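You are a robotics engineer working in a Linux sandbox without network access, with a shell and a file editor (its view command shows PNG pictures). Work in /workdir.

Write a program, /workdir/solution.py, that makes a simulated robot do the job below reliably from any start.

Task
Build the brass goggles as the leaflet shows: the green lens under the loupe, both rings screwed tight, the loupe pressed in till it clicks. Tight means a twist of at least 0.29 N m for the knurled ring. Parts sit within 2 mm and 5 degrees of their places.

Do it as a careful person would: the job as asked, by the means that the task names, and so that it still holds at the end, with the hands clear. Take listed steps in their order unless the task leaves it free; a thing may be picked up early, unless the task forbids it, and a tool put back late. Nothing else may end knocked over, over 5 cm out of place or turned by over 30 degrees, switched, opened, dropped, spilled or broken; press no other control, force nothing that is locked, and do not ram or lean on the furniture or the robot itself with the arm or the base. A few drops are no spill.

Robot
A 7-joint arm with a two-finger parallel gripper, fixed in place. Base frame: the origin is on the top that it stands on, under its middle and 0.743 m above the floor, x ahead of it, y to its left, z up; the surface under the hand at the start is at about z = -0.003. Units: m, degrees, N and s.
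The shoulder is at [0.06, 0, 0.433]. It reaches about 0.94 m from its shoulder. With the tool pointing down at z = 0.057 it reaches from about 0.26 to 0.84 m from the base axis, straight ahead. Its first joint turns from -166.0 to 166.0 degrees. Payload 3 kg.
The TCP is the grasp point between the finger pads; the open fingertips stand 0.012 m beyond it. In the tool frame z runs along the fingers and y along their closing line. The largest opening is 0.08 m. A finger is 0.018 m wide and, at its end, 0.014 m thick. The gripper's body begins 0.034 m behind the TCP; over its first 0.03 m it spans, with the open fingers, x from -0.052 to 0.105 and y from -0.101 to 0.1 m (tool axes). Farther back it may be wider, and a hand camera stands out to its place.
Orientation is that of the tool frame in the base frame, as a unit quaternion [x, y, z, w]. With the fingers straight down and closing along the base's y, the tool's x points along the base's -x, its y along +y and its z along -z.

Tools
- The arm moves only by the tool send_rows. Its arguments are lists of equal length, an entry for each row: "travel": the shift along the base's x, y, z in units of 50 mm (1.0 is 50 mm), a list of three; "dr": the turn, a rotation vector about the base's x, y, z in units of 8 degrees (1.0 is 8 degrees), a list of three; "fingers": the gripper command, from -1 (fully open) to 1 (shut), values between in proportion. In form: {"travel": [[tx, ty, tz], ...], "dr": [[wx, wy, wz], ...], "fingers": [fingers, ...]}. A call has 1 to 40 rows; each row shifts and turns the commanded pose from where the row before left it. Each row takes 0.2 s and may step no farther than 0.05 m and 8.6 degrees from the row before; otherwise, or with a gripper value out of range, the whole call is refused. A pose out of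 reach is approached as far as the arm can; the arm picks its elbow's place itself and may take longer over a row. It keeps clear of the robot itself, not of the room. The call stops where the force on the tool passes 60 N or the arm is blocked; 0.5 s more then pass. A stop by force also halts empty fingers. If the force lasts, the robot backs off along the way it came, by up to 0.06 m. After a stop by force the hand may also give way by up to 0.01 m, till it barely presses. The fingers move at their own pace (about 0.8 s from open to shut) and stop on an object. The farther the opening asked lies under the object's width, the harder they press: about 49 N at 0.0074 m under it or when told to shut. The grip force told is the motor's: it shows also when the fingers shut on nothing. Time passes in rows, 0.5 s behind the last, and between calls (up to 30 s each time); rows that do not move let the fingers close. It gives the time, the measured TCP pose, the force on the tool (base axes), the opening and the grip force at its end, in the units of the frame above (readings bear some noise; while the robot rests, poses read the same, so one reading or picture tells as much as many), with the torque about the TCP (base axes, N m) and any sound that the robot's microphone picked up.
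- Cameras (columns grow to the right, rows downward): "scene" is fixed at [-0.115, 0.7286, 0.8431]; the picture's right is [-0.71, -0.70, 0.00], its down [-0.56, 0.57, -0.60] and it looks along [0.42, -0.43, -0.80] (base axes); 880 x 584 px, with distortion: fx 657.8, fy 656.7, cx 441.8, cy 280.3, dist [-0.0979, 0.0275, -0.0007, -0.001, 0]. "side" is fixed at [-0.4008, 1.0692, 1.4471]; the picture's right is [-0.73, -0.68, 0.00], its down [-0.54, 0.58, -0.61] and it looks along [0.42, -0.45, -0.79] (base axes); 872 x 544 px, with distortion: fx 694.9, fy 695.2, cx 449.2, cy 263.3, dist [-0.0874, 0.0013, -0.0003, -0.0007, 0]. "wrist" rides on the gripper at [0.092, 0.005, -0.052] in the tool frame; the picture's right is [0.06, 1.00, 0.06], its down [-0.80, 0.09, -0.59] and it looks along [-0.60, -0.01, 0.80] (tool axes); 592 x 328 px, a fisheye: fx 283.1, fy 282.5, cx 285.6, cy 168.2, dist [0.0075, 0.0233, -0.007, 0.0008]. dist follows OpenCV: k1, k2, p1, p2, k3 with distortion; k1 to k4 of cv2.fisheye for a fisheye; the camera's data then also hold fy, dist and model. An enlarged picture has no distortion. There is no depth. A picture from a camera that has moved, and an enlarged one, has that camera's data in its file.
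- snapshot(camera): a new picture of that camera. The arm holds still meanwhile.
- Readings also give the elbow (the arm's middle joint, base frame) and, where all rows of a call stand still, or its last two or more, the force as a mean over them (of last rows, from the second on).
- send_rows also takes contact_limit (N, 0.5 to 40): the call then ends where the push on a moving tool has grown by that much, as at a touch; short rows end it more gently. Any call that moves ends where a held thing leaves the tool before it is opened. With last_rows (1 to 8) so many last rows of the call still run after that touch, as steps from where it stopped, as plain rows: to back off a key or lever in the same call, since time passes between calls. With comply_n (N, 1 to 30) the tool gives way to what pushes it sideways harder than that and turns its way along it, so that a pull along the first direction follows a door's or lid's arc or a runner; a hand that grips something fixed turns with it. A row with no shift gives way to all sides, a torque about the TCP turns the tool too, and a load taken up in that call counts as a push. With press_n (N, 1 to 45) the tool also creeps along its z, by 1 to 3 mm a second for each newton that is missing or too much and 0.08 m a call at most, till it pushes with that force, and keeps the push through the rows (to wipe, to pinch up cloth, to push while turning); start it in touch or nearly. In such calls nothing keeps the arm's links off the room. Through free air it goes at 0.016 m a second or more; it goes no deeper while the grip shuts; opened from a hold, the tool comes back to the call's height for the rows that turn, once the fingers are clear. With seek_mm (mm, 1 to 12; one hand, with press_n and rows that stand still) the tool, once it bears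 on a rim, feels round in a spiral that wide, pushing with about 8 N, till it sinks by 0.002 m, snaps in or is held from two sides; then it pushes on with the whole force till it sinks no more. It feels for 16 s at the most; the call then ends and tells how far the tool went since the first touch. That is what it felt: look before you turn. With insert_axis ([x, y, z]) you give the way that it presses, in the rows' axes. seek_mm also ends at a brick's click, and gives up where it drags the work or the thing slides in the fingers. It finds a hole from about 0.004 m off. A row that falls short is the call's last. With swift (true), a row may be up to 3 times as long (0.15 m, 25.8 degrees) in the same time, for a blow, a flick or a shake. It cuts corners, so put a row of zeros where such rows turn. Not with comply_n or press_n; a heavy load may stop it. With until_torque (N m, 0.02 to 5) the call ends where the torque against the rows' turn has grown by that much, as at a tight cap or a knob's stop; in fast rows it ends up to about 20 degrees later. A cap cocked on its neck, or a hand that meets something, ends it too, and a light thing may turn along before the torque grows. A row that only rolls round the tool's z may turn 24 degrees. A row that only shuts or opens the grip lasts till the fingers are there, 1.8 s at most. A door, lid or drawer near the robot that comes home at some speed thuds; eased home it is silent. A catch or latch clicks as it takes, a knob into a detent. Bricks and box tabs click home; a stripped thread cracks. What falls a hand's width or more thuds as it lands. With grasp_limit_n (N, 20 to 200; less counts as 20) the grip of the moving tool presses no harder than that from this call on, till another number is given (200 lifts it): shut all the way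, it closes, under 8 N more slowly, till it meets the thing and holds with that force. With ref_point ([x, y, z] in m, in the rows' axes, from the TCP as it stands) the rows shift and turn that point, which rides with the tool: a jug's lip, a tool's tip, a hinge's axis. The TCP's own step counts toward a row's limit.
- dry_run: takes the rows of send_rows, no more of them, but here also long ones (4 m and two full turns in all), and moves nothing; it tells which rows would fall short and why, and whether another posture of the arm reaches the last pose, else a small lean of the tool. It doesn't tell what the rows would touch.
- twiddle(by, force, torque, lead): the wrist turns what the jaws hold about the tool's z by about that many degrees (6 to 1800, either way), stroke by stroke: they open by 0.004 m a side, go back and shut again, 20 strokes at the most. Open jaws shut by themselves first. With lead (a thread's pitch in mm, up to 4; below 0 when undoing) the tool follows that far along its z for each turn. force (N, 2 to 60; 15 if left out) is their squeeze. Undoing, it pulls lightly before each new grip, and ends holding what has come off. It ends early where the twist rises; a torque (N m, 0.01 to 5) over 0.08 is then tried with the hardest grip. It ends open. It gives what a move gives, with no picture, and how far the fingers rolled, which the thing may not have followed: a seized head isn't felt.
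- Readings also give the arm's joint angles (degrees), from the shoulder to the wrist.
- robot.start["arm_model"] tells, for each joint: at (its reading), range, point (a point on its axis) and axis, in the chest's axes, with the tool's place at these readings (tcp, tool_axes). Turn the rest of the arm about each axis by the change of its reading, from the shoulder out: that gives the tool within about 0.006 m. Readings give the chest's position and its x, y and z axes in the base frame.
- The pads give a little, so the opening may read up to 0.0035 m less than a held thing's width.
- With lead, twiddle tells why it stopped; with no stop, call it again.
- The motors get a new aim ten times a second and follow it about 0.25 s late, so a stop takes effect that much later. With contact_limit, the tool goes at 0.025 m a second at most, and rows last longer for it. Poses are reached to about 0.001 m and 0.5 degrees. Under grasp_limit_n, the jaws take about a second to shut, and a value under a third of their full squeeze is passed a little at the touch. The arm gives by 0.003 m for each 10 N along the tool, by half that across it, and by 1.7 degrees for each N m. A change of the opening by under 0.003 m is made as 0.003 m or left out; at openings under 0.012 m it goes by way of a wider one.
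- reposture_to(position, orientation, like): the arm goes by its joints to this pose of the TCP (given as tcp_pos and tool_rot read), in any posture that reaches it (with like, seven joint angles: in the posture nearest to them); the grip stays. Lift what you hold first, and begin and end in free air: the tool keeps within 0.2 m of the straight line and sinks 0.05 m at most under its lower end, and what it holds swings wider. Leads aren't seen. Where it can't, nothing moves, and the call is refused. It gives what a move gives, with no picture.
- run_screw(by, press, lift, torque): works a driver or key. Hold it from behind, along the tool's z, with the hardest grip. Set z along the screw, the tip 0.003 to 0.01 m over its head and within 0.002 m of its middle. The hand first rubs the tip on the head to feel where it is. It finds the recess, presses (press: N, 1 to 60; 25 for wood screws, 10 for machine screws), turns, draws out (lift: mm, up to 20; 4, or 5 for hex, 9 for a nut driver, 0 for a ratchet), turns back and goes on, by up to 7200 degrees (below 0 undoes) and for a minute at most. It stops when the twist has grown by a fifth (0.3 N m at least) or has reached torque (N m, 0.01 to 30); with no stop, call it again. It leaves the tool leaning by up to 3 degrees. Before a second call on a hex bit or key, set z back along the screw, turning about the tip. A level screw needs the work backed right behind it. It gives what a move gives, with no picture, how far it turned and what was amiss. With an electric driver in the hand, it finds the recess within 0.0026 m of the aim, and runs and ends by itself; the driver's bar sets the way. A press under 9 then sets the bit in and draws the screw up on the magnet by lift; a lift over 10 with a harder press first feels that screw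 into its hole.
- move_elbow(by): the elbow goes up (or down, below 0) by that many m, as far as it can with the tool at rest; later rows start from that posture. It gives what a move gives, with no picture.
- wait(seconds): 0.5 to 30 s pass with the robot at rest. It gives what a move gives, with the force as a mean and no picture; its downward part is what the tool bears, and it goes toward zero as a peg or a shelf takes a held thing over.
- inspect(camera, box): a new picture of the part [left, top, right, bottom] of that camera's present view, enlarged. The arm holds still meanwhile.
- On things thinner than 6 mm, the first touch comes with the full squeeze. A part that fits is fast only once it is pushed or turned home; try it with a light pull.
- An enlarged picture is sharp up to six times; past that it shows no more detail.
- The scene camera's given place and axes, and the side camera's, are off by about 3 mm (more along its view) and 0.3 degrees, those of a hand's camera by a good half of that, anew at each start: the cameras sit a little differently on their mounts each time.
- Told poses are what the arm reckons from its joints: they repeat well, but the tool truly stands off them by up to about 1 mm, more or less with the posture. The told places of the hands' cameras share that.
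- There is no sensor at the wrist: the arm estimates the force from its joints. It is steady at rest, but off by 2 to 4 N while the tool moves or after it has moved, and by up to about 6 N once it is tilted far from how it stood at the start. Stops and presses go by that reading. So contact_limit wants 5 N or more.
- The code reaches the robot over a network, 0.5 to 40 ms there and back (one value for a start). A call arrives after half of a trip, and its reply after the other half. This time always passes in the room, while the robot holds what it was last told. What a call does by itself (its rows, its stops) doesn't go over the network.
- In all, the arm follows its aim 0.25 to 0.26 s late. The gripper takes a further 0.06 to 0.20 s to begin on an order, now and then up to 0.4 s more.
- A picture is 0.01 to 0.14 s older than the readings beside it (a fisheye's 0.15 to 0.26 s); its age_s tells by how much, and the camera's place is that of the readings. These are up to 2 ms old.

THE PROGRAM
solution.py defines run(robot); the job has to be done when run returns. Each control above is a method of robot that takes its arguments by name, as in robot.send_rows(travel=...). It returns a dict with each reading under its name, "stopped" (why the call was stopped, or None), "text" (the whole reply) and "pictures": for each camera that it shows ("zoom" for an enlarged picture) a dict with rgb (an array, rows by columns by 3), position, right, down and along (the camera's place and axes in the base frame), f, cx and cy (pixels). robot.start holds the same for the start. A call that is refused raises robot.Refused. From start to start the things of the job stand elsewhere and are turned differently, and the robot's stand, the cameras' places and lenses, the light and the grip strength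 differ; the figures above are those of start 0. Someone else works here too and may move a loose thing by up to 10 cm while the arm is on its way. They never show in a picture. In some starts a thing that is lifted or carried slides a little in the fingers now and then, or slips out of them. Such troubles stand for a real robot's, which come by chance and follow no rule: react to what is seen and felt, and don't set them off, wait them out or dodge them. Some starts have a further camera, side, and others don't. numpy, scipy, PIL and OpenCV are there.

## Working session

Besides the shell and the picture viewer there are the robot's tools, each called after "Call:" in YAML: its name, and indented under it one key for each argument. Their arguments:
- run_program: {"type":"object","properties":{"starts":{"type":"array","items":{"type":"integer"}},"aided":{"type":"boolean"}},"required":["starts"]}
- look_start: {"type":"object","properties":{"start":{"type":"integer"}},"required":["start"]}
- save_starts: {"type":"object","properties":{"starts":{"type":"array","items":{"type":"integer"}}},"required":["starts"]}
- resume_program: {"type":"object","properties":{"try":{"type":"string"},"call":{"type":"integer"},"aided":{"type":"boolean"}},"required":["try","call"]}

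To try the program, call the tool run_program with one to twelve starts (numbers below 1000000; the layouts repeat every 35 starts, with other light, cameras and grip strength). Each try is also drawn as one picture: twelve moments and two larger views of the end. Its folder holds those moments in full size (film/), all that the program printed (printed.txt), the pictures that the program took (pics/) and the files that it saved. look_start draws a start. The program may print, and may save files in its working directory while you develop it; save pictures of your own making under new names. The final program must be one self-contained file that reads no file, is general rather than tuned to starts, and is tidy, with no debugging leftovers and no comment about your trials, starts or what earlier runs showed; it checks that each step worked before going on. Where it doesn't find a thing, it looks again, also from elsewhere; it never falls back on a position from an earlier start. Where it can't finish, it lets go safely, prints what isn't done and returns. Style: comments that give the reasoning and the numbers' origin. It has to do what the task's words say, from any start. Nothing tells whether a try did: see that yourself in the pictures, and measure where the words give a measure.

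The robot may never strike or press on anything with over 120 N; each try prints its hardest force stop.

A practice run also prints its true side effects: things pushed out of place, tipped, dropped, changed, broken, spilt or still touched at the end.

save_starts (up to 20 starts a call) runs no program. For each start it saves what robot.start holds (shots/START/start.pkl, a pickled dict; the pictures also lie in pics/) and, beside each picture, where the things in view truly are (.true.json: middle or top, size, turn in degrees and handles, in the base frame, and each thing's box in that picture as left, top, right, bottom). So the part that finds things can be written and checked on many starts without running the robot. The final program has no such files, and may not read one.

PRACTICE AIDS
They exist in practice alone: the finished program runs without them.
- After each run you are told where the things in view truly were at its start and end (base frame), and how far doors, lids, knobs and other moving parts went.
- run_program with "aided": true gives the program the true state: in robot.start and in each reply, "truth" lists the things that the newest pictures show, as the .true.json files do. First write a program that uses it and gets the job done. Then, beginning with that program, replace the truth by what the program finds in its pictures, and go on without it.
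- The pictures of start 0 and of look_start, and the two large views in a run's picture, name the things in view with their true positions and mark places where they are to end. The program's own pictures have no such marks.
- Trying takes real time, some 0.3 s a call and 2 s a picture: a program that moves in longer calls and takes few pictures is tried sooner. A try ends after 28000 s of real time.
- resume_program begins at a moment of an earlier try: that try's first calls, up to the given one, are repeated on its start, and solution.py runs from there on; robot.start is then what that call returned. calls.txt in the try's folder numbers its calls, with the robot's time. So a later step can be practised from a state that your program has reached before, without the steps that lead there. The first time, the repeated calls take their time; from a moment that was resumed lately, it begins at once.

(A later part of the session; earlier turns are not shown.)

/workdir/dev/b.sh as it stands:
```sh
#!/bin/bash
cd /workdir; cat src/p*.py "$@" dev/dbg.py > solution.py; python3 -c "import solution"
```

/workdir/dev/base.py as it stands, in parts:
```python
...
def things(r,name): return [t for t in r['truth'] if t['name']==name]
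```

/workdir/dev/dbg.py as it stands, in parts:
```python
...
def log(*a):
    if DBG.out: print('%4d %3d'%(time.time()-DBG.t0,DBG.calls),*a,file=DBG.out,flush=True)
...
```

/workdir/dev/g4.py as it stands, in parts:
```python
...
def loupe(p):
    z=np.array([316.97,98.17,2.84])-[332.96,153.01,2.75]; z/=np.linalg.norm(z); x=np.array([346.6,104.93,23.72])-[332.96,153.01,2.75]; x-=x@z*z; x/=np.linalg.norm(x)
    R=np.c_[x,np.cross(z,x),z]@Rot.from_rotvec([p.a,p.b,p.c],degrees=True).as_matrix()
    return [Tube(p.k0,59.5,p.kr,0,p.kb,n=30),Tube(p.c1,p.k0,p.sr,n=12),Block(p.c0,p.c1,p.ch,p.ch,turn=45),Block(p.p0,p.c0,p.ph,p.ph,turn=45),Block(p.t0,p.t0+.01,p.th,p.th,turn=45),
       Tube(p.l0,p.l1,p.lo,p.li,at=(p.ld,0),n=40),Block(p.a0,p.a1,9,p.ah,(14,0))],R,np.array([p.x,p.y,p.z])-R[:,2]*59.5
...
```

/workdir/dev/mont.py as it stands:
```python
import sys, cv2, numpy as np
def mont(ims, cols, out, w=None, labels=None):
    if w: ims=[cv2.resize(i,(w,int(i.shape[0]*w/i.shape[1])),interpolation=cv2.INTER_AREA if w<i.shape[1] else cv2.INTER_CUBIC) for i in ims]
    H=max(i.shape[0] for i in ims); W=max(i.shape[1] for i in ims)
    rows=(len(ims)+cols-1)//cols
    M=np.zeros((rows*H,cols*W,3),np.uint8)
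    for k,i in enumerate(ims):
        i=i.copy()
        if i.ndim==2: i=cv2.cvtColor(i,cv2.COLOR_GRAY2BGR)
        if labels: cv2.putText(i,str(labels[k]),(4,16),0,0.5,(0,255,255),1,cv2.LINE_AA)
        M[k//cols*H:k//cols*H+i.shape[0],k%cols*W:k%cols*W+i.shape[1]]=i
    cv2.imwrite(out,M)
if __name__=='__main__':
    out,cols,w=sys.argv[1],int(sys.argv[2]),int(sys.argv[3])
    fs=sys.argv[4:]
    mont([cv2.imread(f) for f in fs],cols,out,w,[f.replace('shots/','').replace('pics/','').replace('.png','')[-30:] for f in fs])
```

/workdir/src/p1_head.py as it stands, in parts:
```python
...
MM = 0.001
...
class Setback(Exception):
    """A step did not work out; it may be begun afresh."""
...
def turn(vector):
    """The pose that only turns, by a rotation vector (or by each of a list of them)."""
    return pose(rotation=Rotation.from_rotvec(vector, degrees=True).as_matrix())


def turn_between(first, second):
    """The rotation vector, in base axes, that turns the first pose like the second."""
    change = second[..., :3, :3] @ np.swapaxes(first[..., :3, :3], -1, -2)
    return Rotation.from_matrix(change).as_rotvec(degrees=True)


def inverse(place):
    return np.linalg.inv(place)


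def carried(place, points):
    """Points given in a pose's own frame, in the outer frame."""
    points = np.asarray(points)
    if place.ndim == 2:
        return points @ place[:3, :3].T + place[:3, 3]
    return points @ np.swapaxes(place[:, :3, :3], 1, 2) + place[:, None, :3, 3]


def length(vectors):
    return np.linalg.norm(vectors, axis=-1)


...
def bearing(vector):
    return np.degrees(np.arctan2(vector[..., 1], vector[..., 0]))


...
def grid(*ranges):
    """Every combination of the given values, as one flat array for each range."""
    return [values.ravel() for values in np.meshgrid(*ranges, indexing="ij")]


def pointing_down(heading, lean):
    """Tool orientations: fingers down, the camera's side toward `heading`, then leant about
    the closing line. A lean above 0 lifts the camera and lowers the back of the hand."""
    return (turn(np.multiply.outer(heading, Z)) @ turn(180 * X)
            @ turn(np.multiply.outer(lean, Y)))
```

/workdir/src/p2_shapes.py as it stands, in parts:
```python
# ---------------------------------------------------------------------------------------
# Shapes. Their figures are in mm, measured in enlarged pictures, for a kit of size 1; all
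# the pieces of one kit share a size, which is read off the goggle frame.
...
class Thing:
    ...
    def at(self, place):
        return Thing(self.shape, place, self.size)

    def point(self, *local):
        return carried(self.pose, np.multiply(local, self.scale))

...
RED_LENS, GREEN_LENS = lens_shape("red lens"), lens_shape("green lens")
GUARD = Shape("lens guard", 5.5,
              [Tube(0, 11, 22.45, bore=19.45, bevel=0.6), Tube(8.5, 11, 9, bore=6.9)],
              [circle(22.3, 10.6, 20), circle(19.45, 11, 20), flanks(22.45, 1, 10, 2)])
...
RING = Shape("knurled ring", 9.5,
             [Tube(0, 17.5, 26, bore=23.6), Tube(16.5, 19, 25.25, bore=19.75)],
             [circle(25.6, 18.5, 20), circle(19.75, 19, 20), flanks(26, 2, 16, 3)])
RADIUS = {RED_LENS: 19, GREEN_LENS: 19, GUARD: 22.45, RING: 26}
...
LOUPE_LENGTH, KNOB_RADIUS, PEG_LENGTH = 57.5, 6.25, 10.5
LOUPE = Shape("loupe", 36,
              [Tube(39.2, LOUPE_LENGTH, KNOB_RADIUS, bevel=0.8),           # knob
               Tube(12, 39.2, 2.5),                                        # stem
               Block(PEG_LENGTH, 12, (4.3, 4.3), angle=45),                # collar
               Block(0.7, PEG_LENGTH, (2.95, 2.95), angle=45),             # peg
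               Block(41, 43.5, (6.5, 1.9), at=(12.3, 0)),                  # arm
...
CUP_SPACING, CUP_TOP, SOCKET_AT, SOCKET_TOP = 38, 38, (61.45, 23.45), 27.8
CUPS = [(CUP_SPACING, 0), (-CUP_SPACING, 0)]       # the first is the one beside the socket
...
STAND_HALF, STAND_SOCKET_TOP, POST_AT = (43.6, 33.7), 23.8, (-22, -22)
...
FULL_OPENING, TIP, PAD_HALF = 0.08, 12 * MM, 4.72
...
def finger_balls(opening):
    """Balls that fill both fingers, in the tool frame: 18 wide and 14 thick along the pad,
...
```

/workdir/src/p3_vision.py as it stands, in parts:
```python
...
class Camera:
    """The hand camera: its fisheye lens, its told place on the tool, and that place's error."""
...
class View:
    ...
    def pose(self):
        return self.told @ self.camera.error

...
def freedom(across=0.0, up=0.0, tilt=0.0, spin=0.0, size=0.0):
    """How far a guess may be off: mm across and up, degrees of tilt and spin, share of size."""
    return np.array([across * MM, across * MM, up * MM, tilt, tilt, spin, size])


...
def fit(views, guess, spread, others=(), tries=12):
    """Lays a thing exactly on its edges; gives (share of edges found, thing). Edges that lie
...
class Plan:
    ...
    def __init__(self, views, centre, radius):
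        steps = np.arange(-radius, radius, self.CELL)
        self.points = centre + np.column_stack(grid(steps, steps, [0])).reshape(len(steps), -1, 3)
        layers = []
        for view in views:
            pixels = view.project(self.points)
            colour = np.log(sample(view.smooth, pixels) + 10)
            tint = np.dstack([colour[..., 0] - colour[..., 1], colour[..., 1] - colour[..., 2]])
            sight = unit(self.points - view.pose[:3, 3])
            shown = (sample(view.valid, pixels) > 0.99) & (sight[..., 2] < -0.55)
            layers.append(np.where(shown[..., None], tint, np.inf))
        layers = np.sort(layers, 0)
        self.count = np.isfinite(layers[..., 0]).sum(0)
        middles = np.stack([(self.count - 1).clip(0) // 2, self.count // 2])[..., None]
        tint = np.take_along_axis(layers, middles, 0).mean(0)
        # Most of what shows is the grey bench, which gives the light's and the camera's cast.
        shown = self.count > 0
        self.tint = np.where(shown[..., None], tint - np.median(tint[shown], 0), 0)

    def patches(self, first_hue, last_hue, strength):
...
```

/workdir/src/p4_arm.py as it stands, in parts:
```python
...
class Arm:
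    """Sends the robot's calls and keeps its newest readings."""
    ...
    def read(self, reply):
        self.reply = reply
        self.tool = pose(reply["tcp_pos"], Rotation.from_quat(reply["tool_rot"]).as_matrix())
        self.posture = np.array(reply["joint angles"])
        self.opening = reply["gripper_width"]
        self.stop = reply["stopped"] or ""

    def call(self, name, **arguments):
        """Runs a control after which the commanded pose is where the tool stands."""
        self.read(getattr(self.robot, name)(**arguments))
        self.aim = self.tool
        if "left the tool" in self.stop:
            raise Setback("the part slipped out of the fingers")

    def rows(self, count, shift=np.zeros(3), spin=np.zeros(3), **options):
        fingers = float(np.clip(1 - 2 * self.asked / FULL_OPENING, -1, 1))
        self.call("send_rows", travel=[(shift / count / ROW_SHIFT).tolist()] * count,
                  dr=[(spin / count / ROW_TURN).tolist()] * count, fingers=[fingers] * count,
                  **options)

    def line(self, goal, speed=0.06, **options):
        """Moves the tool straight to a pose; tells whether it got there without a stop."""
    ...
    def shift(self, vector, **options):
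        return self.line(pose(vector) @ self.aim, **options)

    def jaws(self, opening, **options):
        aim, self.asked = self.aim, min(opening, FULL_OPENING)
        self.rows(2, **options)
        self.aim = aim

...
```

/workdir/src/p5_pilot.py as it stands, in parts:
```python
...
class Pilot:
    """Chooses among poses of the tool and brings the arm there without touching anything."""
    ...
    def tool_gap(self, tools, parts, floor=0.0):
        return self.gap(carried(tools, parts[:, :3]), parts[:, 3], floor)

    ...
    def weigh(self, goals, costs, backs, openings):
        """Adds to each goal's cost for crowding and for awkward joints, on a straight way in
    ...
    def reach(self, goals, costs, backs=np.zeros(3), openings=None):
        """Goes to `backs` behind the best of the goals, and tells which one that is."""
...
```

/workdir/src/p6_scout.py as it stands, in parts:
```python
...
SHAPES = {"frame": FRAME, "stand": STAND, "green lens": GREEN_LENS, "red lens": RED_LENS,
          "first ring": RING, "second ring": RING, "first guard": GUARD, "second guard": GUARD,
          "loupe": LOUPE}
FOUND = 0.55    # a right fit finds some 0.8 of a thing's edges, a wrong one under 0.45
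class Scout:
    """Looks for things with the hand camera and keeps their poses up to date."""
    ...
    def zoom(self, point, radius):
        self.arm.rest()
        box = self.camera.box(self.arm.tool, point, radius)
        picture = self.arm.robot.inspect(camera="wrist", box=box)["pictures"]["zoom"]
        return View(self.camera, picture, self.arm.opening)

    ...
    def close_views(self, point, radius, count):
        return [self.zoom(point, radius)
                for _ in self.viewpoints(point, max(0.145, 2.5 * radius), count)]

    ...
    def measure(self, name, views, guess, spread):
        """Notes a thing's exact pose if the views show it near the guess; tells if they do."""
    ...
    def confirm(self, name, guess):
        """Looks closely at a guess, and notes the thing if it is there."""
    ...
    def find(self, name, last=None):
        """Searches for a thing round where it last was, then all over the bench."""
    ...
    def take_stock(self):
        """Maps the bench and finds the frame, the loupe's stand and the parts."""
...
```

Call:
run_program:
  starts: [0,12,31]

```text
start 0: the program ran to its end; ended at 148 s after 85 calls; force stops 0; side effects: none; picture: runs/009_start0/film.png
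truly, at the start (base frame, m): red lens middle [0.151, 0.378, 0.005], turned -117.0 degrees; lens guard middle [0.151, 0.482, 0.003], turned -40.0 degrees; green lens middle [0.285, 0.625, 0.005], turned -166.0 degrees; lens guard middle [0.255, 0.128, 0.003], turned 128.0 degrees; knurled ring middle [0.371, 0.475, 0.007], turned 155.0 degrees; knurled ring middle [0.362, 0.376, 0.007], turned 155.0 degrees; clip-on loupe middle [0.341, 0.12, 0.015], turned 164.0 degrees; leaflet middle [0.52, 0.476, 0.139], turned -85.0 degrees; gold filament spool middle [0.603, -0.013, 0.027], turned -89.0 degrees; goggle frame middle [0.282, 0.386, 0.023], turned -86.0 degrees; rivet box middle [0.374, -0.119, 0.021], turned 14.0 degrees
truly, at the end (base frame, m): red lens middle [0.151, 0.378, 0.005], turned -117.0 degrees; lens guard middle [0.151, 0.482, 0.003], turned -40.0 degrees; green lens middle [0.285, 0.625, 0.005], turned -166.0 degrees; lens guard middle [0.255, 0.128, 0.003], turned 128.0 degrees; knurled ring middle [0.371, 0.475, 0.007], turned 155.0 degrees; knurled ring middle [0.362, 0.376, 0.007], turned 155.0 degrees; clip-on loupe middle [0.341, 0.12, 0.015], turned 164.0 degrees; rivet box middle [0.374, -0.119, 0.021], turned 14.0 degrees; goggle frame middle [0.282, 0.386, 0.023], turned -86.0 degrees; gold filament spool middle [0.603, -0.013, 0.027], turned -89.0 degrees; leaflet middle [0.52, 0.476, 0.139], turned -85.0 degrees

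start 12: the program ran to its end; ended at 183 s after 91 calls; force stops 0; side effects: none; picture: runs/009_start12/film.png
truly, at the start (base frame, m): red lens middle [0.338, -0.033, 0.007], turned -167.0 degrees; lens guard middle [0.244, -0.016, 0.005], turned -56.0 degrees; green lens middle [0.634, 0.33, 0.007], turned 105.0 degrees; lens guard middle [0.463, 0.03, 0.005], turned -9.0 degrees; knurled ring middle [0.349, 0.247, 0.008], turned 174.0 degrees; knurled ring middle [0.248, 0.116, 0.008], turned 62.0 degrees; clip-on loupe middle [0.31, -0.06, 0.009], turned -173.0 degrees; leaflet middle [0.62, -0.056, 0.134], turned -132.0 degrees; gold filament spool middle [0.325, -0.406, 0.033], turned -142.0 degrees; goggle frame middle [0.377, 0.114, 0.023], turned -129.0 degrees
truly, at the end (base frame, m): red lens middle [0.338, -0.033, 0.007], turned -167.0 degrees; lens guard middle [0.244, -0.016, 0.005], turned -56.0 degrees; green lens middle [0.634, 0.33, 0.007], turned 105.0 degrees; lens guard middle [0.463, 0.03, 0.005], turned -9.0 degrees; knurled ring middle [0.349, 0.247, 0.008], turned 174.0 degrees; knurled ring middle [0.248, 0.116, 0.008], turned 62.0 degrees; clip-on loupe middle [0.31, -0.06, 0.009], turned -173.0 degrees; goggle frame middle [0.377, 0.114, 0.023], turned -129.0 degrees; rivet box middle [0.074, -0.319, 0.023], turned -34.0 degrees; leaflet middle [0.62, -0.056, 0.134], turned -132.0 degrees; gold filament spool middle [0.325, -0.406, 0.033], turned -142.0 degrees

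start 31: the program ran to its end; ended at 156 s after 93 calls; force stops 0; side effects: none; picture: runs/009_start31/film.png
truly, at the start (base frame, m): red lens middle [0.527, 0.239, 0.004], turned 102.0 degrees; lens guard middle [0.184, -0.045, 0.001], turned 36.0 degrees; green lens middle [0.61, 0.116, 0.004], turned -62.0 degrees; lens guard middle [0.527, 0.019, 0.001], turned 97.0 degrees; knurled ring middle [0.418, 0.316, 0.006], turned -159.0 degrees; knurled ring middle [0.712, 0.108, 0.006], turned 99.0 degrees; clip-on loupe middle [0.237, -0.212, 0.006], turned -26.0 degrees; goggle frame middle [0.437, 0.089, 0.022], turned -133.0 degrees; leaflet middle [0.584, -0.163, 0.12], turned -130.0 degrees
truly, at the end (base frame, m): red lens middle [0.527, 0.239, 0.004], turned 102.0 degrees; lens guard middle [0.184, -0.045, 0.001], turned 36.0 degrees; green lens middle [0.61, 0.116, 0.004], turned -62.0 degrees; lens guard middle [0.527, 0.019, 0.001], turned 97.0 degrees; knurled ring middle [0.418, 0.316, 0.006], turned -159.0 degrees; knurled ring middle [0.712, 0.108, 0.006], turned 99.0 degrees; clip-on loupe middle [0.237, -0.212, 0.006], turned -26.0 degrees; rivet box middle [0.113, -0.308, 0.023], turned -39.0 degrees; gold filament spool middle [0.365, -0.451, 0.026], turned -158.0 degrees; leaflet middle [0.584, -0.163, 0.12], turned -130.0 degrees; goggle frame middle [0.437, 0.089, 0.022], turned -133.0 degrees
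```

```bash
cd /workdir && for s in 0 12 31; do grep -v "weigh\|send" runs/009_start$s/out.txt | cut -c1-150; done; grep weigh runs/009_start0/out.txt | head -3; python3 dev/mont.py my/o.png 3 560 runs/009_start{0,12,31}/room.png $(for s in 0 12 31; do ls runs/009_start$s/plan*.jpg | tail -1; done)
```

```text
   1   1 ROOM 0
  28  45 SETBACK the hand finds no room there
  30  48 SETBACK the hand finds no room there
  30  48 SETBACK the hand finds no room there
  36  48 SEARCH goggle frame 0.74[276 381  31] 0.68[276 381  31] 0.54[318 354  23] 0.54[318 356  22]
  59  48 ROOM 24543
  77  67 CAL 0.70 goggle frame [277.  381.1   2.6] tilt0.0 yaw-85.7 s1.0253 [-0.2  0.5  1. ] [-0.7 -0.6  0.3]
  87  67 FIT#1 0.58 goggle frame [279.2 386.   -3.3] tilt0.0 yaw-86.0 d [ 2.2  4.9 -5.6] r [ 0.   0.  -0.3] s1.036
  96  67 FIT#2 0.53 goggle frame [279.2 386.   -3.3] tilt0.0 yaw94.0 d [ 2.2  4.9 -5.6] r [ 0.   0.  -0.3] s1.036
  97  67 CAL 0.67 goggle frame [279.2 386.   -3.2] tilt0.0 yaw-85.9 s1.0367 [-0.5  0.3  1. ] [-1.7  0.9 -0.3]
 102  67 SEARCH loupe stand 0.75[382 102  17] 0.47[382 102  15] 0.42[285 280  14] 0.37[285 274  14]
 115  74 FIT#3 0.88 loupe stand [384.2 102.6  -3.2] tilt0.1 yaw-85.8 d [ 2.   0.4 -0.1] r [-0.1  0.1  0.3] s1.037
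 116  74 SEARCH green lens 0.87[284 623   6] 0.29[795 761   4]
 116  74 SEARCH red lens 0.89[151 376   6]
 117  74 SEARCH knurled ring 0.92[361 374   8] 0.91[371 474   6] 0.31[607  -7  10] 0.27[642 -13   5]
 117  74 SEARCH knurled ring 0.91[370 474   6] 0.31[610  -8  10] 0.27[640 -13   8] 0.25[412 787   1]
 119  74 SEARCH lens guard 0.86[150 480   4] 0.78[253 128   1] 0.39[370  73   4] 0.29[261 496   2]
 120  74 SEARCH lens guard 0.78[253 128   0] 0.39[370  72   6] 0.30[394 130   6] 0.29[261 496   2]
 135  74 SEARCH loupe 0.47[322 116   4] 0.39[297 256   2] 0.35[280 260   6] 0.34[401 485   6]
 156  85 FIT#4 0.77 loupe [333.2 153.2   1.5] tilt87.4 yaw-13.8 d [ 0.6  0.9 -1.3] r [0.6 0.4 0. ] s1.037
 168  85 ROOM 17346
   2   1 ROOM 0
  72  57 SEARCH goggle frame 0.69[372 113  31] 0.63[372 113  31] 0.33[340  54  26] 0.32[320  72  13]
  92  57 ROOM 27676
 115  75 CAL 0.77 goggle frame [372.1 113.7   5.8] tilt0.0 yaw-129.0 s0.9305 [ 0.3 -0.1  2.5] [-0.1 -0.3  0.4]
 124  75 FIT#1 0.65 goggle frame [374.8 115.9  -1.8] tilt0.0 yaw-128.6 d [ 2.7  2.1 -7.2] r [0.  0.  0.4] s0.946
 134  75 FIT#2 0.56 goggle frame [374.7 115.8  -1.7] tilt0.0 yaw51.4 d [ 2.7  2.1 -7.1] r [0.  0.  0.4] s0.945
 135  75 CAL 0.65 goggle frame [374.8 115.8  -1.3] tilt0.0 yaw-128.6 s0.9441 [ 0.5 -0.2  2.7] [-1.1 -0.6  1. ]
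 151  75 SEARCH loupe stand 0.75[ 258 -162   17] 0.53[ 258 -162   17] 0.39[322  52  15] 0.31[431 188  14]
 170  82 FIT#3 0.72 loupe stand [ 259.9 -164.    -1.4] tilt0.3 yaw-128.8 d [ 1.6 -1.   0.1] r [ 0.3  0.  -0.2] s0.944
 171  82 SEARCH green lens 0.82[633 329   7] 0.22[ 252 -678    4] 0.18[  91 -883    4] 0.13[  81 -820    8]
 171  82 SEARCH red lens 0.94[335 -33   4]
 172  82 SEARCH knurled ring 0.94[348 246  10] 0.84[247 115   8] 0.29[ 333 -405    8] 0.27[ 267 -135    3]
 174  82 SEARCH knurled ring 0.84[247 115   9] 0.30[ 333 -406    4] 0.27[ 267 -136    3] 0.27[ 345 -440    6]
 174  82 SEARCH lens guard 0.80[460  29   6] 0.71[243 -17   4] 0.27[446 161   0] 0.26[878 394   1]
 174  82 SEARCH lens guard 0.71[243 -18   5] 0.27[446 161   1] 0.26[877 393   1] 0.23[428 198   7]
 231  82 SEARCH loupe 0.43[291 -68  10] 0.39[301 -80   7] 0.35[755 222  -2] 0.34[338 271   2]
 257  91 FIT#4 0.77 loupe [289.  -34.7   5.1] tilt90.0 yaw6.6 d [ 1.6  0.4 -5.4] r [-21.2 -10.3  -2. ] s0.944
 270  91 ROOM 23079
   2   1 ROOM 0
  44  57 SEARCH goggle frame 0.73[434  92  22] 0.66[432  93  29] 0.36[479 150  20] 0.36[482 149  21]
  58  57 ROOM 29287
  79  77 CAL 0.68 goggle frame [434.6  92.7  -6.2] tilt0.0 yaw-133.5 s1.0347 [-2.3 -0.3  0.5] [ 0.3 -0.9 -0.7]
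  95  77 FIT#1 0.47 goggle frame [434.8  91.2  -4.8] tilt0.0 yaw-133.1 d [ 0.3 -1.5  1.5] r [0.  0.  0.4] s1.037
 104  77 FIT#2 0.41 goggle frame [434.8  91.1  -4.5] tilt0.0 yaw47.0 d [ 0.2 -1.6  1.7] r [0.  0.  0.4] s1.034
 105  77 CAL 0.69 goggle frame [434.9  91.   -4.3] tilt0.0 yaw-133.0 s1.0318 [-3.1 -0.2  1. ] [ 0.6  0.3 -0.5]
 110  77 SEARCH loupe stand 0.80[ 297 -178   15] 0.52[ 296 -178   14] 0.37[363  16  13] 0.37[370  23  13]
 125  84 FIT#3 0.86 loupe stand [ 298.4 -179.2   -4.2] tilt0.2 yaw-133.0 d [ 0.9 -0.8  0.7] r [-0.1  0.2  0.8] s1.032
 126  84 SEARCH green lens 0.87[610 116   4] 0.26[ 243 -701    0] 0.17[-485 -531    4] 0.16[ 211 -730    5]
 127  84 SEARCH red lens 0.90[527 239   3]
 128  84 SEARCH knurled ring 0.94[418 316   5] 0.88[710 108   7] 0.34[ 379 -460    7] 0.27[ 282 -207    8]
 128  84 SEARCH knurled ring 0.88[710 108   7] 0.34[ 379 -460    7] 0.30[ 370 -484    7] 0.26[ 282 -207    7]
 129  84 SEARCH lens guard 0.82[527  19   2] 0.67[185 -48   1] 0.28[337  30   1] 0.28[ 306 -149    4]
 130  84 SEARCH lens guard 0.67[185 -48   2] 0.28[338  31   1] 0.28[ 307 -148    5] 0.20[419 109   0]
 139  84 SEARCH loupe 0.53[ 257 -204   11] 0.36[421 287   1] 0.36[390 307   0] 0.34[416 349  -6]
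 157  93 FIT#4 0.68 loupe [ 259.5 -240.    -0.7] tilt68.5 yaw179.1 d [-0.3 -1.4  1. ] r [-17.   -2.8  -2.5] s1.032
 171  93 ROOM 23763
  59  48 weigh 288 ok 160 best 1.2 tilt 10 q [ 65  20  -4 138   3  30  -2] 0.4s
  68  55 weigh 288 ok 156 best 1.3 tilt 5 q [  57   19    2  141    1   23 -166] 0.4s
  71  58 weigh 288 ok 158 best 2.9 tilt 20 q [  46   19    6  144   54   21 -133] 0.4s
```

View /workdir/my/o.png

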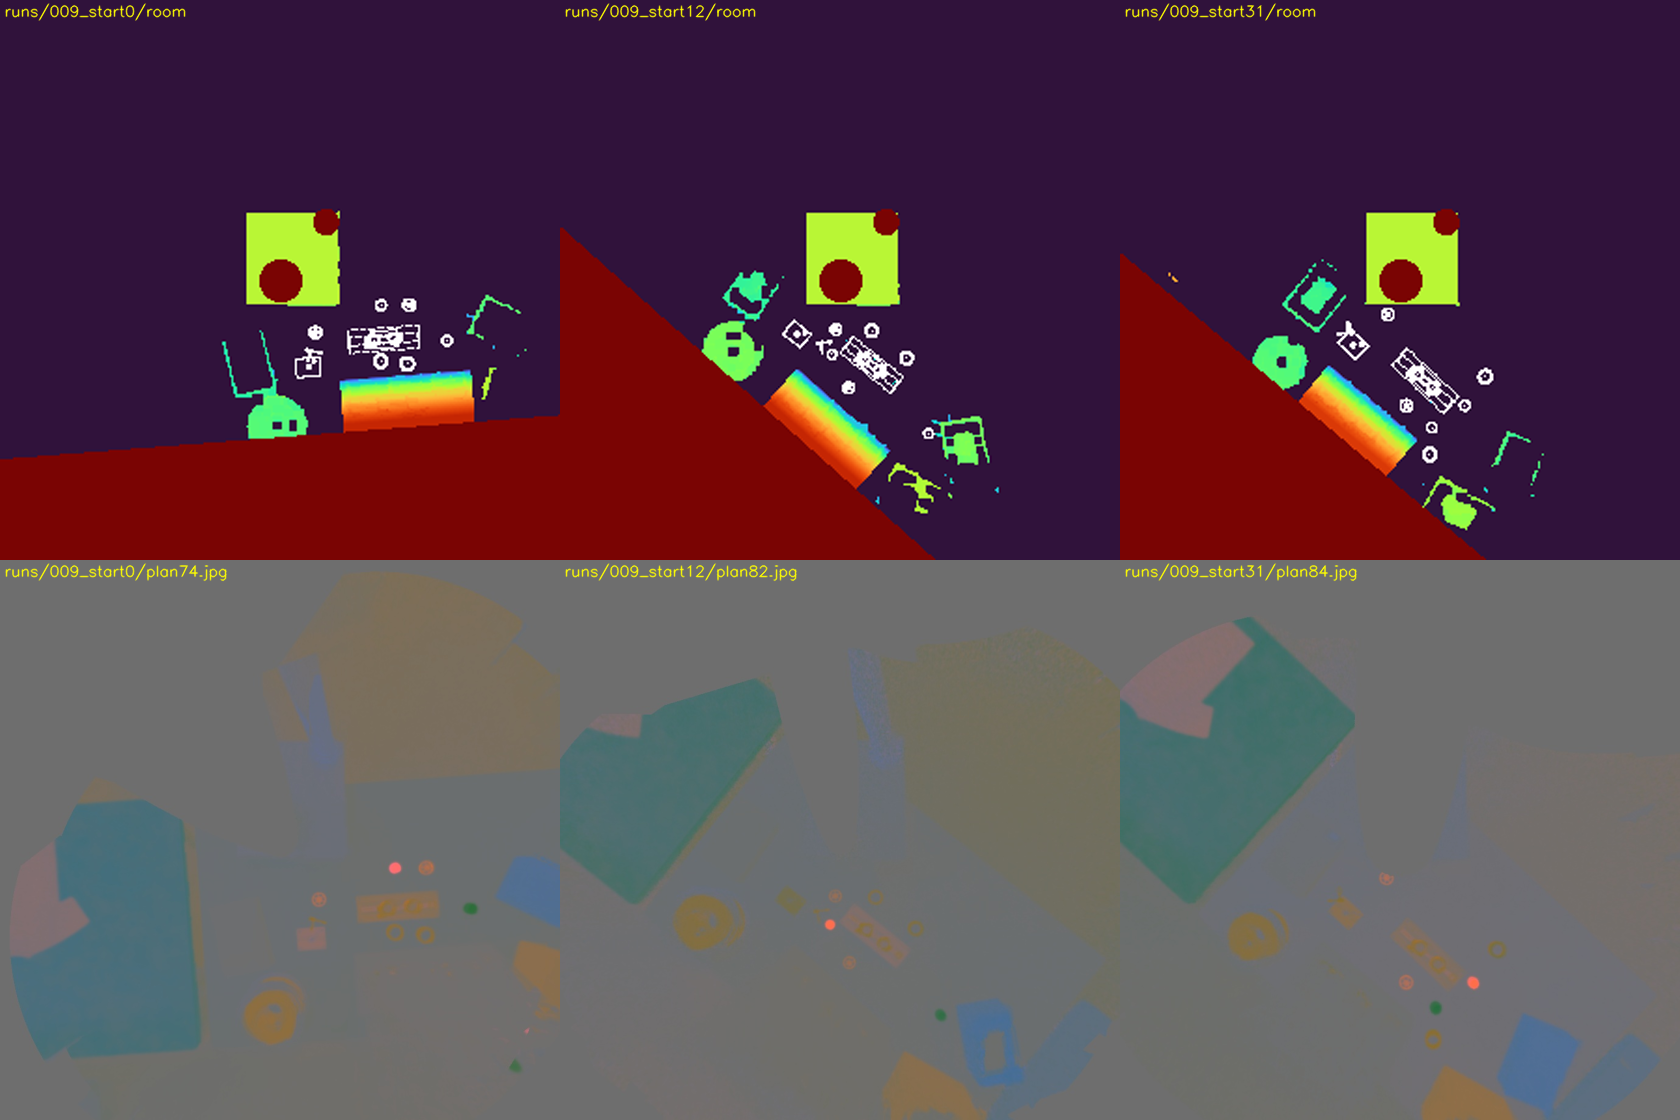

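```bash
cd /workdir && python3 - <<'E'
s=open('/workdir/src/p3_vision.py').read()
s=s.replace('''        self.count = np.isfinite(layers[..., 0]).sum(0)
        middles = np.stack([(self.count - 1).clip(0) // 2, self.count // 2])[..., None]
        tint = np.take_along_axis(layers, middles, 0).mean(0)
        # Most of what shows is the grey bench, which gives the light's and the camera's cast.
        shown = self.count > 0
        self.tint = np.where(shown[..., None], tint - np.median(tint[shown], 0), 0)
''','''        count = np.isfinite(layers[..., 0]).sum(0)
        middles = np.stack([(count - 1).clip(0) // 2, count // 2])[..., None]
        tint = np.take_along_axis(layers, middles, 0).mean(0)
        # What most views show is mostly grey bench, which gives the light's and the camera's cast.
        cast = np.median(tint[count > 0.7 * count.max()], 0)
        self.tint = np.where(count[..., None] > 0, tint - cast, 0)
''')
open('/workdir/src/p3_vision.py','w').write(s)
E
cat > src/p7_job.py <<'E'


# ---------------------------------------------------------------------------------------
# Grips
# ---------------------------------------------------------------------------------------

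# How far over a round part's foot the fingertips take it; half of a lens sinks into its cup.
TIP_HEIGHT = {RED_LENS: 8.9, GREEN_LENS: 8.9, GUARD: 1.5, RING: 4}


def round_grips(thing):
    """Tool poses that take a round part by its wall, and their costs."""
    heading, lean, higher = grid(np.arange(0, 360, 7.5), (0, -8, 8, -16, 16, -25, 25), (0, 2.5))
    corner = 9 * np.abs(np.sin(np.radians(lean)))       # a leaning fingertip's corner dips
    height = (np.maximum(TIP_HEIGHT[thing.shape] * thing.size, 1.5 + corner) + higher) * MM
    goals = thing.pose @ pose(np.outer(height, Z)) @ pointing_down(heading, lean) @ pose(-TIP * Z)
    return goals, np.abs(lean) / 6 + higher


def knob_grips(loupe, headings, slopes):
    """For each heading and slope against the loupe's axis, tool poses that take its knob, and
    their costs, which are least where the knob lies deepest between the pads."""
    heading, slope, along, beyond = grid(headings, slopes, np.arange(45, 60, 1.0), np.arange(0, 10, 0.75))
    goals = (pose(np.outer(along * loupe.scale, Z)) @ pointing_down(heading, slope)
             @ pose(np.outer(beyond * MM - TIP, Z)))
    axis = carried(inverse(goals), np.outer(np.arange(40, 57), Z) * loupe.scale)
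    inside = np.minimum(9 * MM - np.abs(axis[..., 0]), TIP - axis[..., 2])
    hold = (inside / (5 * MM)).clip(0, 1).mean(1)
    return loupe.pose @ goals, np.where(hold > 0.1, 1.5 / (hold + 0.01), np.inf)


# ---------------------------------------------------------------------------------------
# The job
# ---------------------------------------------------------------------------------------

TOUCH = 7       # N; the arm's force reading alone wanders by up to 4

# Where a round part's foot comes to lie in the frame, and how far above that it may first touch.
SEAT = {RED_LENS: (30, 8), GREEN_LENS: (30, 8), GUARD: (CUP_TOP, 8), RING: (37, 12)}
TIGHT_FOOT = 32.5


class Builder:
    def __init__(self, robot):
        self.arm, self.things = Arm(robot), {}
        camera = Camera(robot.snapshot(camera="wrist")["pictures"]["wrist"], self.arm.tool)
        self.pilot = Pilot(self.arm, camera, self.things)
        self.scout = Scout(self.arm, camera, self.pilot)

    def pick(self, name, grips, width, force):
        arm = self.arm
        for _ in range(4):
            if name not in self.things:
                self.scout.find(name)
            thing = self.things[name]
            goals, costs = grips(thing)
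            backs = -0.065 * goals[:, :3, 2]
            index = self.pilot.reach(goals, costs, backs, (width + 2 * MM, width + 9 * MM))
            view = self.scout.zoom(thing.middle, 0.045)
            if not self.scout.measure(name, [view], thing, freedom(3, 1, 1, thing.shape is LOUPE)):
                self.scout.find(name, thing.middle)
            elif length(self.things[name].middle - thing.middle) < 5 * MM:
                break
        else:
            raise Setback(f"the {name} does not stay where it was seen")
        goal = self.things[name].pose @ inverse(thing.pose) @ goals[index]
        arm.jaws(width + 9 * MM)
        if arm.line(pose(backs[index] / 8) @ goal, contact_limit=TOUCH):
            arm.line(goal, 0.01, contact_limit=TOUCH)
        if length((arm.tool - goal)[:3, 3]) > 2.5 * MM:
            raise Setback("something is in the fingers' way")
        arm.jaws(0, grasp_limit_n=force)
        if abs(arm.opening + MM - width) > 2.5 * MM:
            raise Setback(f"the fingers missed the {name}")
        thing = self.things.pop(name)
        self.pilot.held = thing.at(inverse(goal) @ thing.pose)
        arm.shift(0.05 * Z, speed=0.04)
        self.measure_held()

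    def measure_held(self):
        held = self.pilot.held
        guess = held.at(self.arm.tool @ held.pose)
        view = self.scout.zoom(guess.middle, 0.04)
        share, seen = fit([view], guess, freedom(2, 2, 4, 4 * (held.shape is LOUPE)), self.things.values())
        if share < FOUND:
            raise Setback("the part is not in the fingers as it was taken")
        self.pilot.held = seen.at(inverse(view.tool) @ seen.pose)

    def lower(self, base, seats, depth, allowance):
        """Lowers the held part into the best of its seats, given in the base's own frame."""
        arm, pilot = self.arm, self.pilot

        def goals():
            return self.things[base].pose @ seats @ inverse(pilot.held.pose)

        for _ in range(4):
            index = pilot.reach(goals(), 0, (depth + 0.022) * Z)
            planned = goals()[index]
            view = self.scout.zoom(carried(self.things[base].pose, seats[index, :3, 3]), 0.05)
            self.scout.measure(base, [view], self.things[base], freedom(1, 0.5, 0, 0.5))
            self.measure_held()
            goal = goals()[index]
            if length((goal - planned)[:3, 3]) > 5 * MM or length(turn_between(goal, planned)) > 5:
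                continue
            if arm.line(pose((depth + 3 * MM) * Z) @ goal, contact_limit=TOUCH):
                arm.line(pose(-MM * Z) @ goal, 0.008, contact_limit=TOUCH + 2)
            if (arm.tool - goal)[2, 3] < allowance:
                return
            arm.line(pose((depth + 0.022) * Z) @ goal, 0.03)
        raise Setback("the part does not go into its seat")

    def release(self, name):
        held = self.pilot.held
        self.things[name], self.pilot.held = held.at(self.arm.tool @ held.pose), None
        self.arm.jaws(self.arm.opening + 10 * MM)
        self.arm.shift(0.05 * Z)
        self.arm.jaws(FULL_OPENING)

    def mount(self, name, cup):
        shape, frame = SHAPES[name], self.things["frame"]
        self.pick(name, round_grips, 2 * RADIUS[shape] * frame.scale, 35)
        foot, depth = SEAT[shape]
        spins = np.arange(0, 360, 60 if shape is GUARD else 10)
        seats = pose(np.r_[CUPS[cup], foot] * frame.scale) @ turn(np.outer(spins, Z))
        self.lower("frame", seats, depth * frame.scale, 2 * MM)
        self.release(name)
        thing = self.things[name]
        self.scout.measure(name, self.scout.close_views(thing.middle, 0.045, 1), thing, freedom(1, 1, 2))

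    def tighten(self, name):
        arm, ring = self.arm, self.things[name]
        width = 2 * RADIUS[RING] * ring.scale
        headings = np.arange(0, 360, 10)
        goals = pose(ring.point(0, 0, TIP_HEIGHT[RING]) + TIP * Z) @ pointing_down(headings, 0 * headings)
        index = self.pilot.reach(goals, 0, 0.04 * Z, [width + 9 * MM])
        arm.jaws(width + 8 * MM)
        arm.line(goals[index], 0.02, contact_limit=TOUCH, grasp_limit_n=200)
        for _ in range(3):
            arm.call("twiddle", by=720, force=20, torque=0.4, lead=1.5)
            if arm.stop:
                break
        arm.asked = arm.opening
        arm.shift(0.05 * Z)
        arm.jaws(FULL_OPENING)
        guess = ring.at(pose(-4.5 * MM * Z) @ ring.pose)
        self.scout.measure(name, self.scout.close_views(ring.middle, 0.045, 2), guess, freedom(1, 2, 2))

    def stand_seats(self):
        return (pose((STAND_SOCKET_TOP - PEG_LENGTH) * self.things["stand"].scale * Z)
                @ turn(np.outer((45, 135, 225, 315), Z)))

    def lying_grips(self, loupe):
        up = bearing(loupe.pose[2, :3])
        width = 2 * KNOB_RADIUS * loupe.scale
        fingers = np.vstack([finger_balls(width + more * MM) for more in (2, 9)])
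        fingers = fingers[fingers[:, 2] > -15 * MM]
        chosen, prices = [], []
        for roll, side, slope in itertools.product((0, -12, 12), (-1, 1), (85, 80, 75, 70, 60, 52, 45)):
            goals, costs = knob_grips(loupe, [up + roll + 90 + 90 * side], [side * slope])
            costs += np.where(self.pilot.tool_gap(goals, fingers) > 0.7 * MM, 0, np.inf)
            if np.isfinite(costs.min()):
                chosen.append(goals[costs.argmin()])
                prices.append(costs.min())
        if not chosen:
            raise Setback("the loupe's knob is out of the fingers' reach")
        chosen = np.array(chosen)
        stood = (self.things["stand"].pose @ self.stand_seats() @ inverse(loupe.pose))[:, None] @ chosen
        later = self.pilot.weigh(stood.reshape(-1, 4, 4), 0, 0.033 * Z, [width])[0]
        log('grips', np.array(prices), later.reshape(4, -1).min(0))
        return chosen, prices + later.reshape(4, -1).min(0)

    def stand_loupe(self):
        scale = self.things["frame"].scale
        self.pick("loupe", self.lying_grips, 2 * KNOB_RADIUS * scale, 50)
        self.lower("stand", self.stand_seats(), PEG_LENGTH * scale, 4 * MM)
        self.release("loupe")
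        self.scout.confirm("loupe", self.things["loupe"])

    def fit_loupe(self):
        scale = self.things["frame"].scale
        self.pick("loupe", lambda loupe: knob_grips(loupe, (0, 180), (0,)), 2 * KNOB_RADIUS * scale, 200)
        seats = pose(np.r_[SOCKET_AT, SOCKET_TOP - PEG_LENGTH] * scale) @ turn([225 * Z])
        self.lower("frame", seats, PEG_LENGTH * scale, 8 * MM)
        self.arm.rows(8, press_n=20)
        self.arm.rows(8, press_n=45)
        self.release("loupe")
        self.scout.confirm("loupe", self.things["loupe"])


def run(robot):
    b = Builder(robot)
    b.arm.jaws(FULL_OPENING)
    b.arm.shift(max(0.37 - b.arm.tool[2, 3], 0) * Z, speed=0.15)
    b.scout.take_stock()
    for name, cup in (("green lens", 0), ("red lens", 1), ("first guard", 0), ("second guard", 1), ("first ring", 0), ("second ring", 1)):
        b.mount(name, cup)
        if "ring" in name:
            b.tighten(name)
    b.stand_loupe()
    b.fit_loupe()
E
dev/b.sh
```

```text
(no output)
```

Call:
run_program:
  starts: [0,2]

```text
start 0: the program ran to its end; ended at 693 s after 338 calls; force stops 0; side effects: none; picture: runs/010_start0/film.png
truly, at the start (base frame, m): red lens middle [0.151, 0.378, 0.005], turned -117.0 degrees; lens guard middle [0.151, 0.482, 0.003], turned -40.0 degrees; green lens middle [0.285, 0.625, 0.005], turned -166.0 degrees; lens guard middle [0.255, 0.128, 0.003], turned 128.0 degrees; knurled ring middle [0.371, 0.475, 0.007], turned 155.0 degrees; knurled ring middle [0.362, 0.376, 0.007], turned 155.0 degrees; clip-on loupe middle [0.341, 0.12, 0.015], turned 164.0 degrees; leaflet middle [0.52, 0.476, 0.139], turned -85.0 degrees; gold filament spool middle [0.603, -0.013, 0.027], turned -89.0 degrees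; goggle frame middle [0.282, 0.386, 0.023], turned -86.0 degrees; rivet box middle [0.374, -0.119, 0.021], turned 14.0 degrees
truly, at the end (base frame, m): red lens middle [0.277, 0.425, 0.036], turned -161.0 degrees; lens guard middle [0.282, 0.346, 0.042], turned -87.0 degrees; green lens middle [0.282, 0.346, 0.036], turned -167.0 degrees; lens guard middle [0.277, 0.425, 0.042], turned 93.0 degrees; knurled ring middle [0.277, 0.425, 0.041], turned -173.0 degrees; knurled ring middle [0.282, 0.346, 0.041], turned -55.0 degrees; clip-on loupe middle [0.292, 0.337, 0.045], turned -87.0 degrees; goggle frame middle [0.282, 0.386, 0.023], turned -87.0 degrees; leaflet middle [0.52, 0.476, 0.139], turned -85.0 degrees

start 2: the program ran to its end; ended at 217 s after 103 calls; force stops 0; side effects: gg lens green is still touched; picture: runs/010_start2/film.png
truly, at the start (base frame, m): red lens middle [0.0, -0.204, 0.001], turned 128.0 degrees; lens guard middle [0.187, -0.559, -0.001], turned -58.0 degrees; green lens middle [0.102, -0.789, 0.001], turned -59.0 degrees; lens guard middle [0.175, -0.369, -0.001], turned 122.0 degrees; knurled ring middle [0.287, -0.679, 0.003], turned 63.0 degrees; knurled ring middle [-0.164, -0.521, 0.003], turned 163.0 degrees; clip-on loupe middle [0.131, -0.463, 0.004], turned 59.0 degrees; goggle frame middle [0.089, -0.581, 0.018], turned 132.0 degrees; rivet box middle [-0.272, -0.219, 0.019], turned -141.0 degrees
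truly, at the end (base frame, m): red lens middle [0.0, -0.204, 0.001], turned 128.0 degrees; lens guard middle [0.187, -0.559, -0.001], turned -58.0 degrees; green lens middle [0.102, -0.79, 0.051], turned -59.0 degrees; lens guard middle [0.175, -0.369, -0.001], turned 122.0 degrees; knurled ring middle [0.287, -0.679, 0.003], turned 63.0 degrees; knurled ring middle [-0.164, -0.521, 0.003], turned 163.0 degrees; clip-on loupe middle [0.131, -0.463, 0.004], turned 59.0 degrees; leaflet middle [-0.075, -0.84, 0.117], turned 138.0 degrees; goggle frame middle [0.089, -0.581, 0.018], turned 132.0 degrees; offcut box middle [0.416, -0.924, 0.024], turned -148.0 degrees; dye box middle [0.186, -1.126, 0.036], turned 134.0 degrees
CRASH
```

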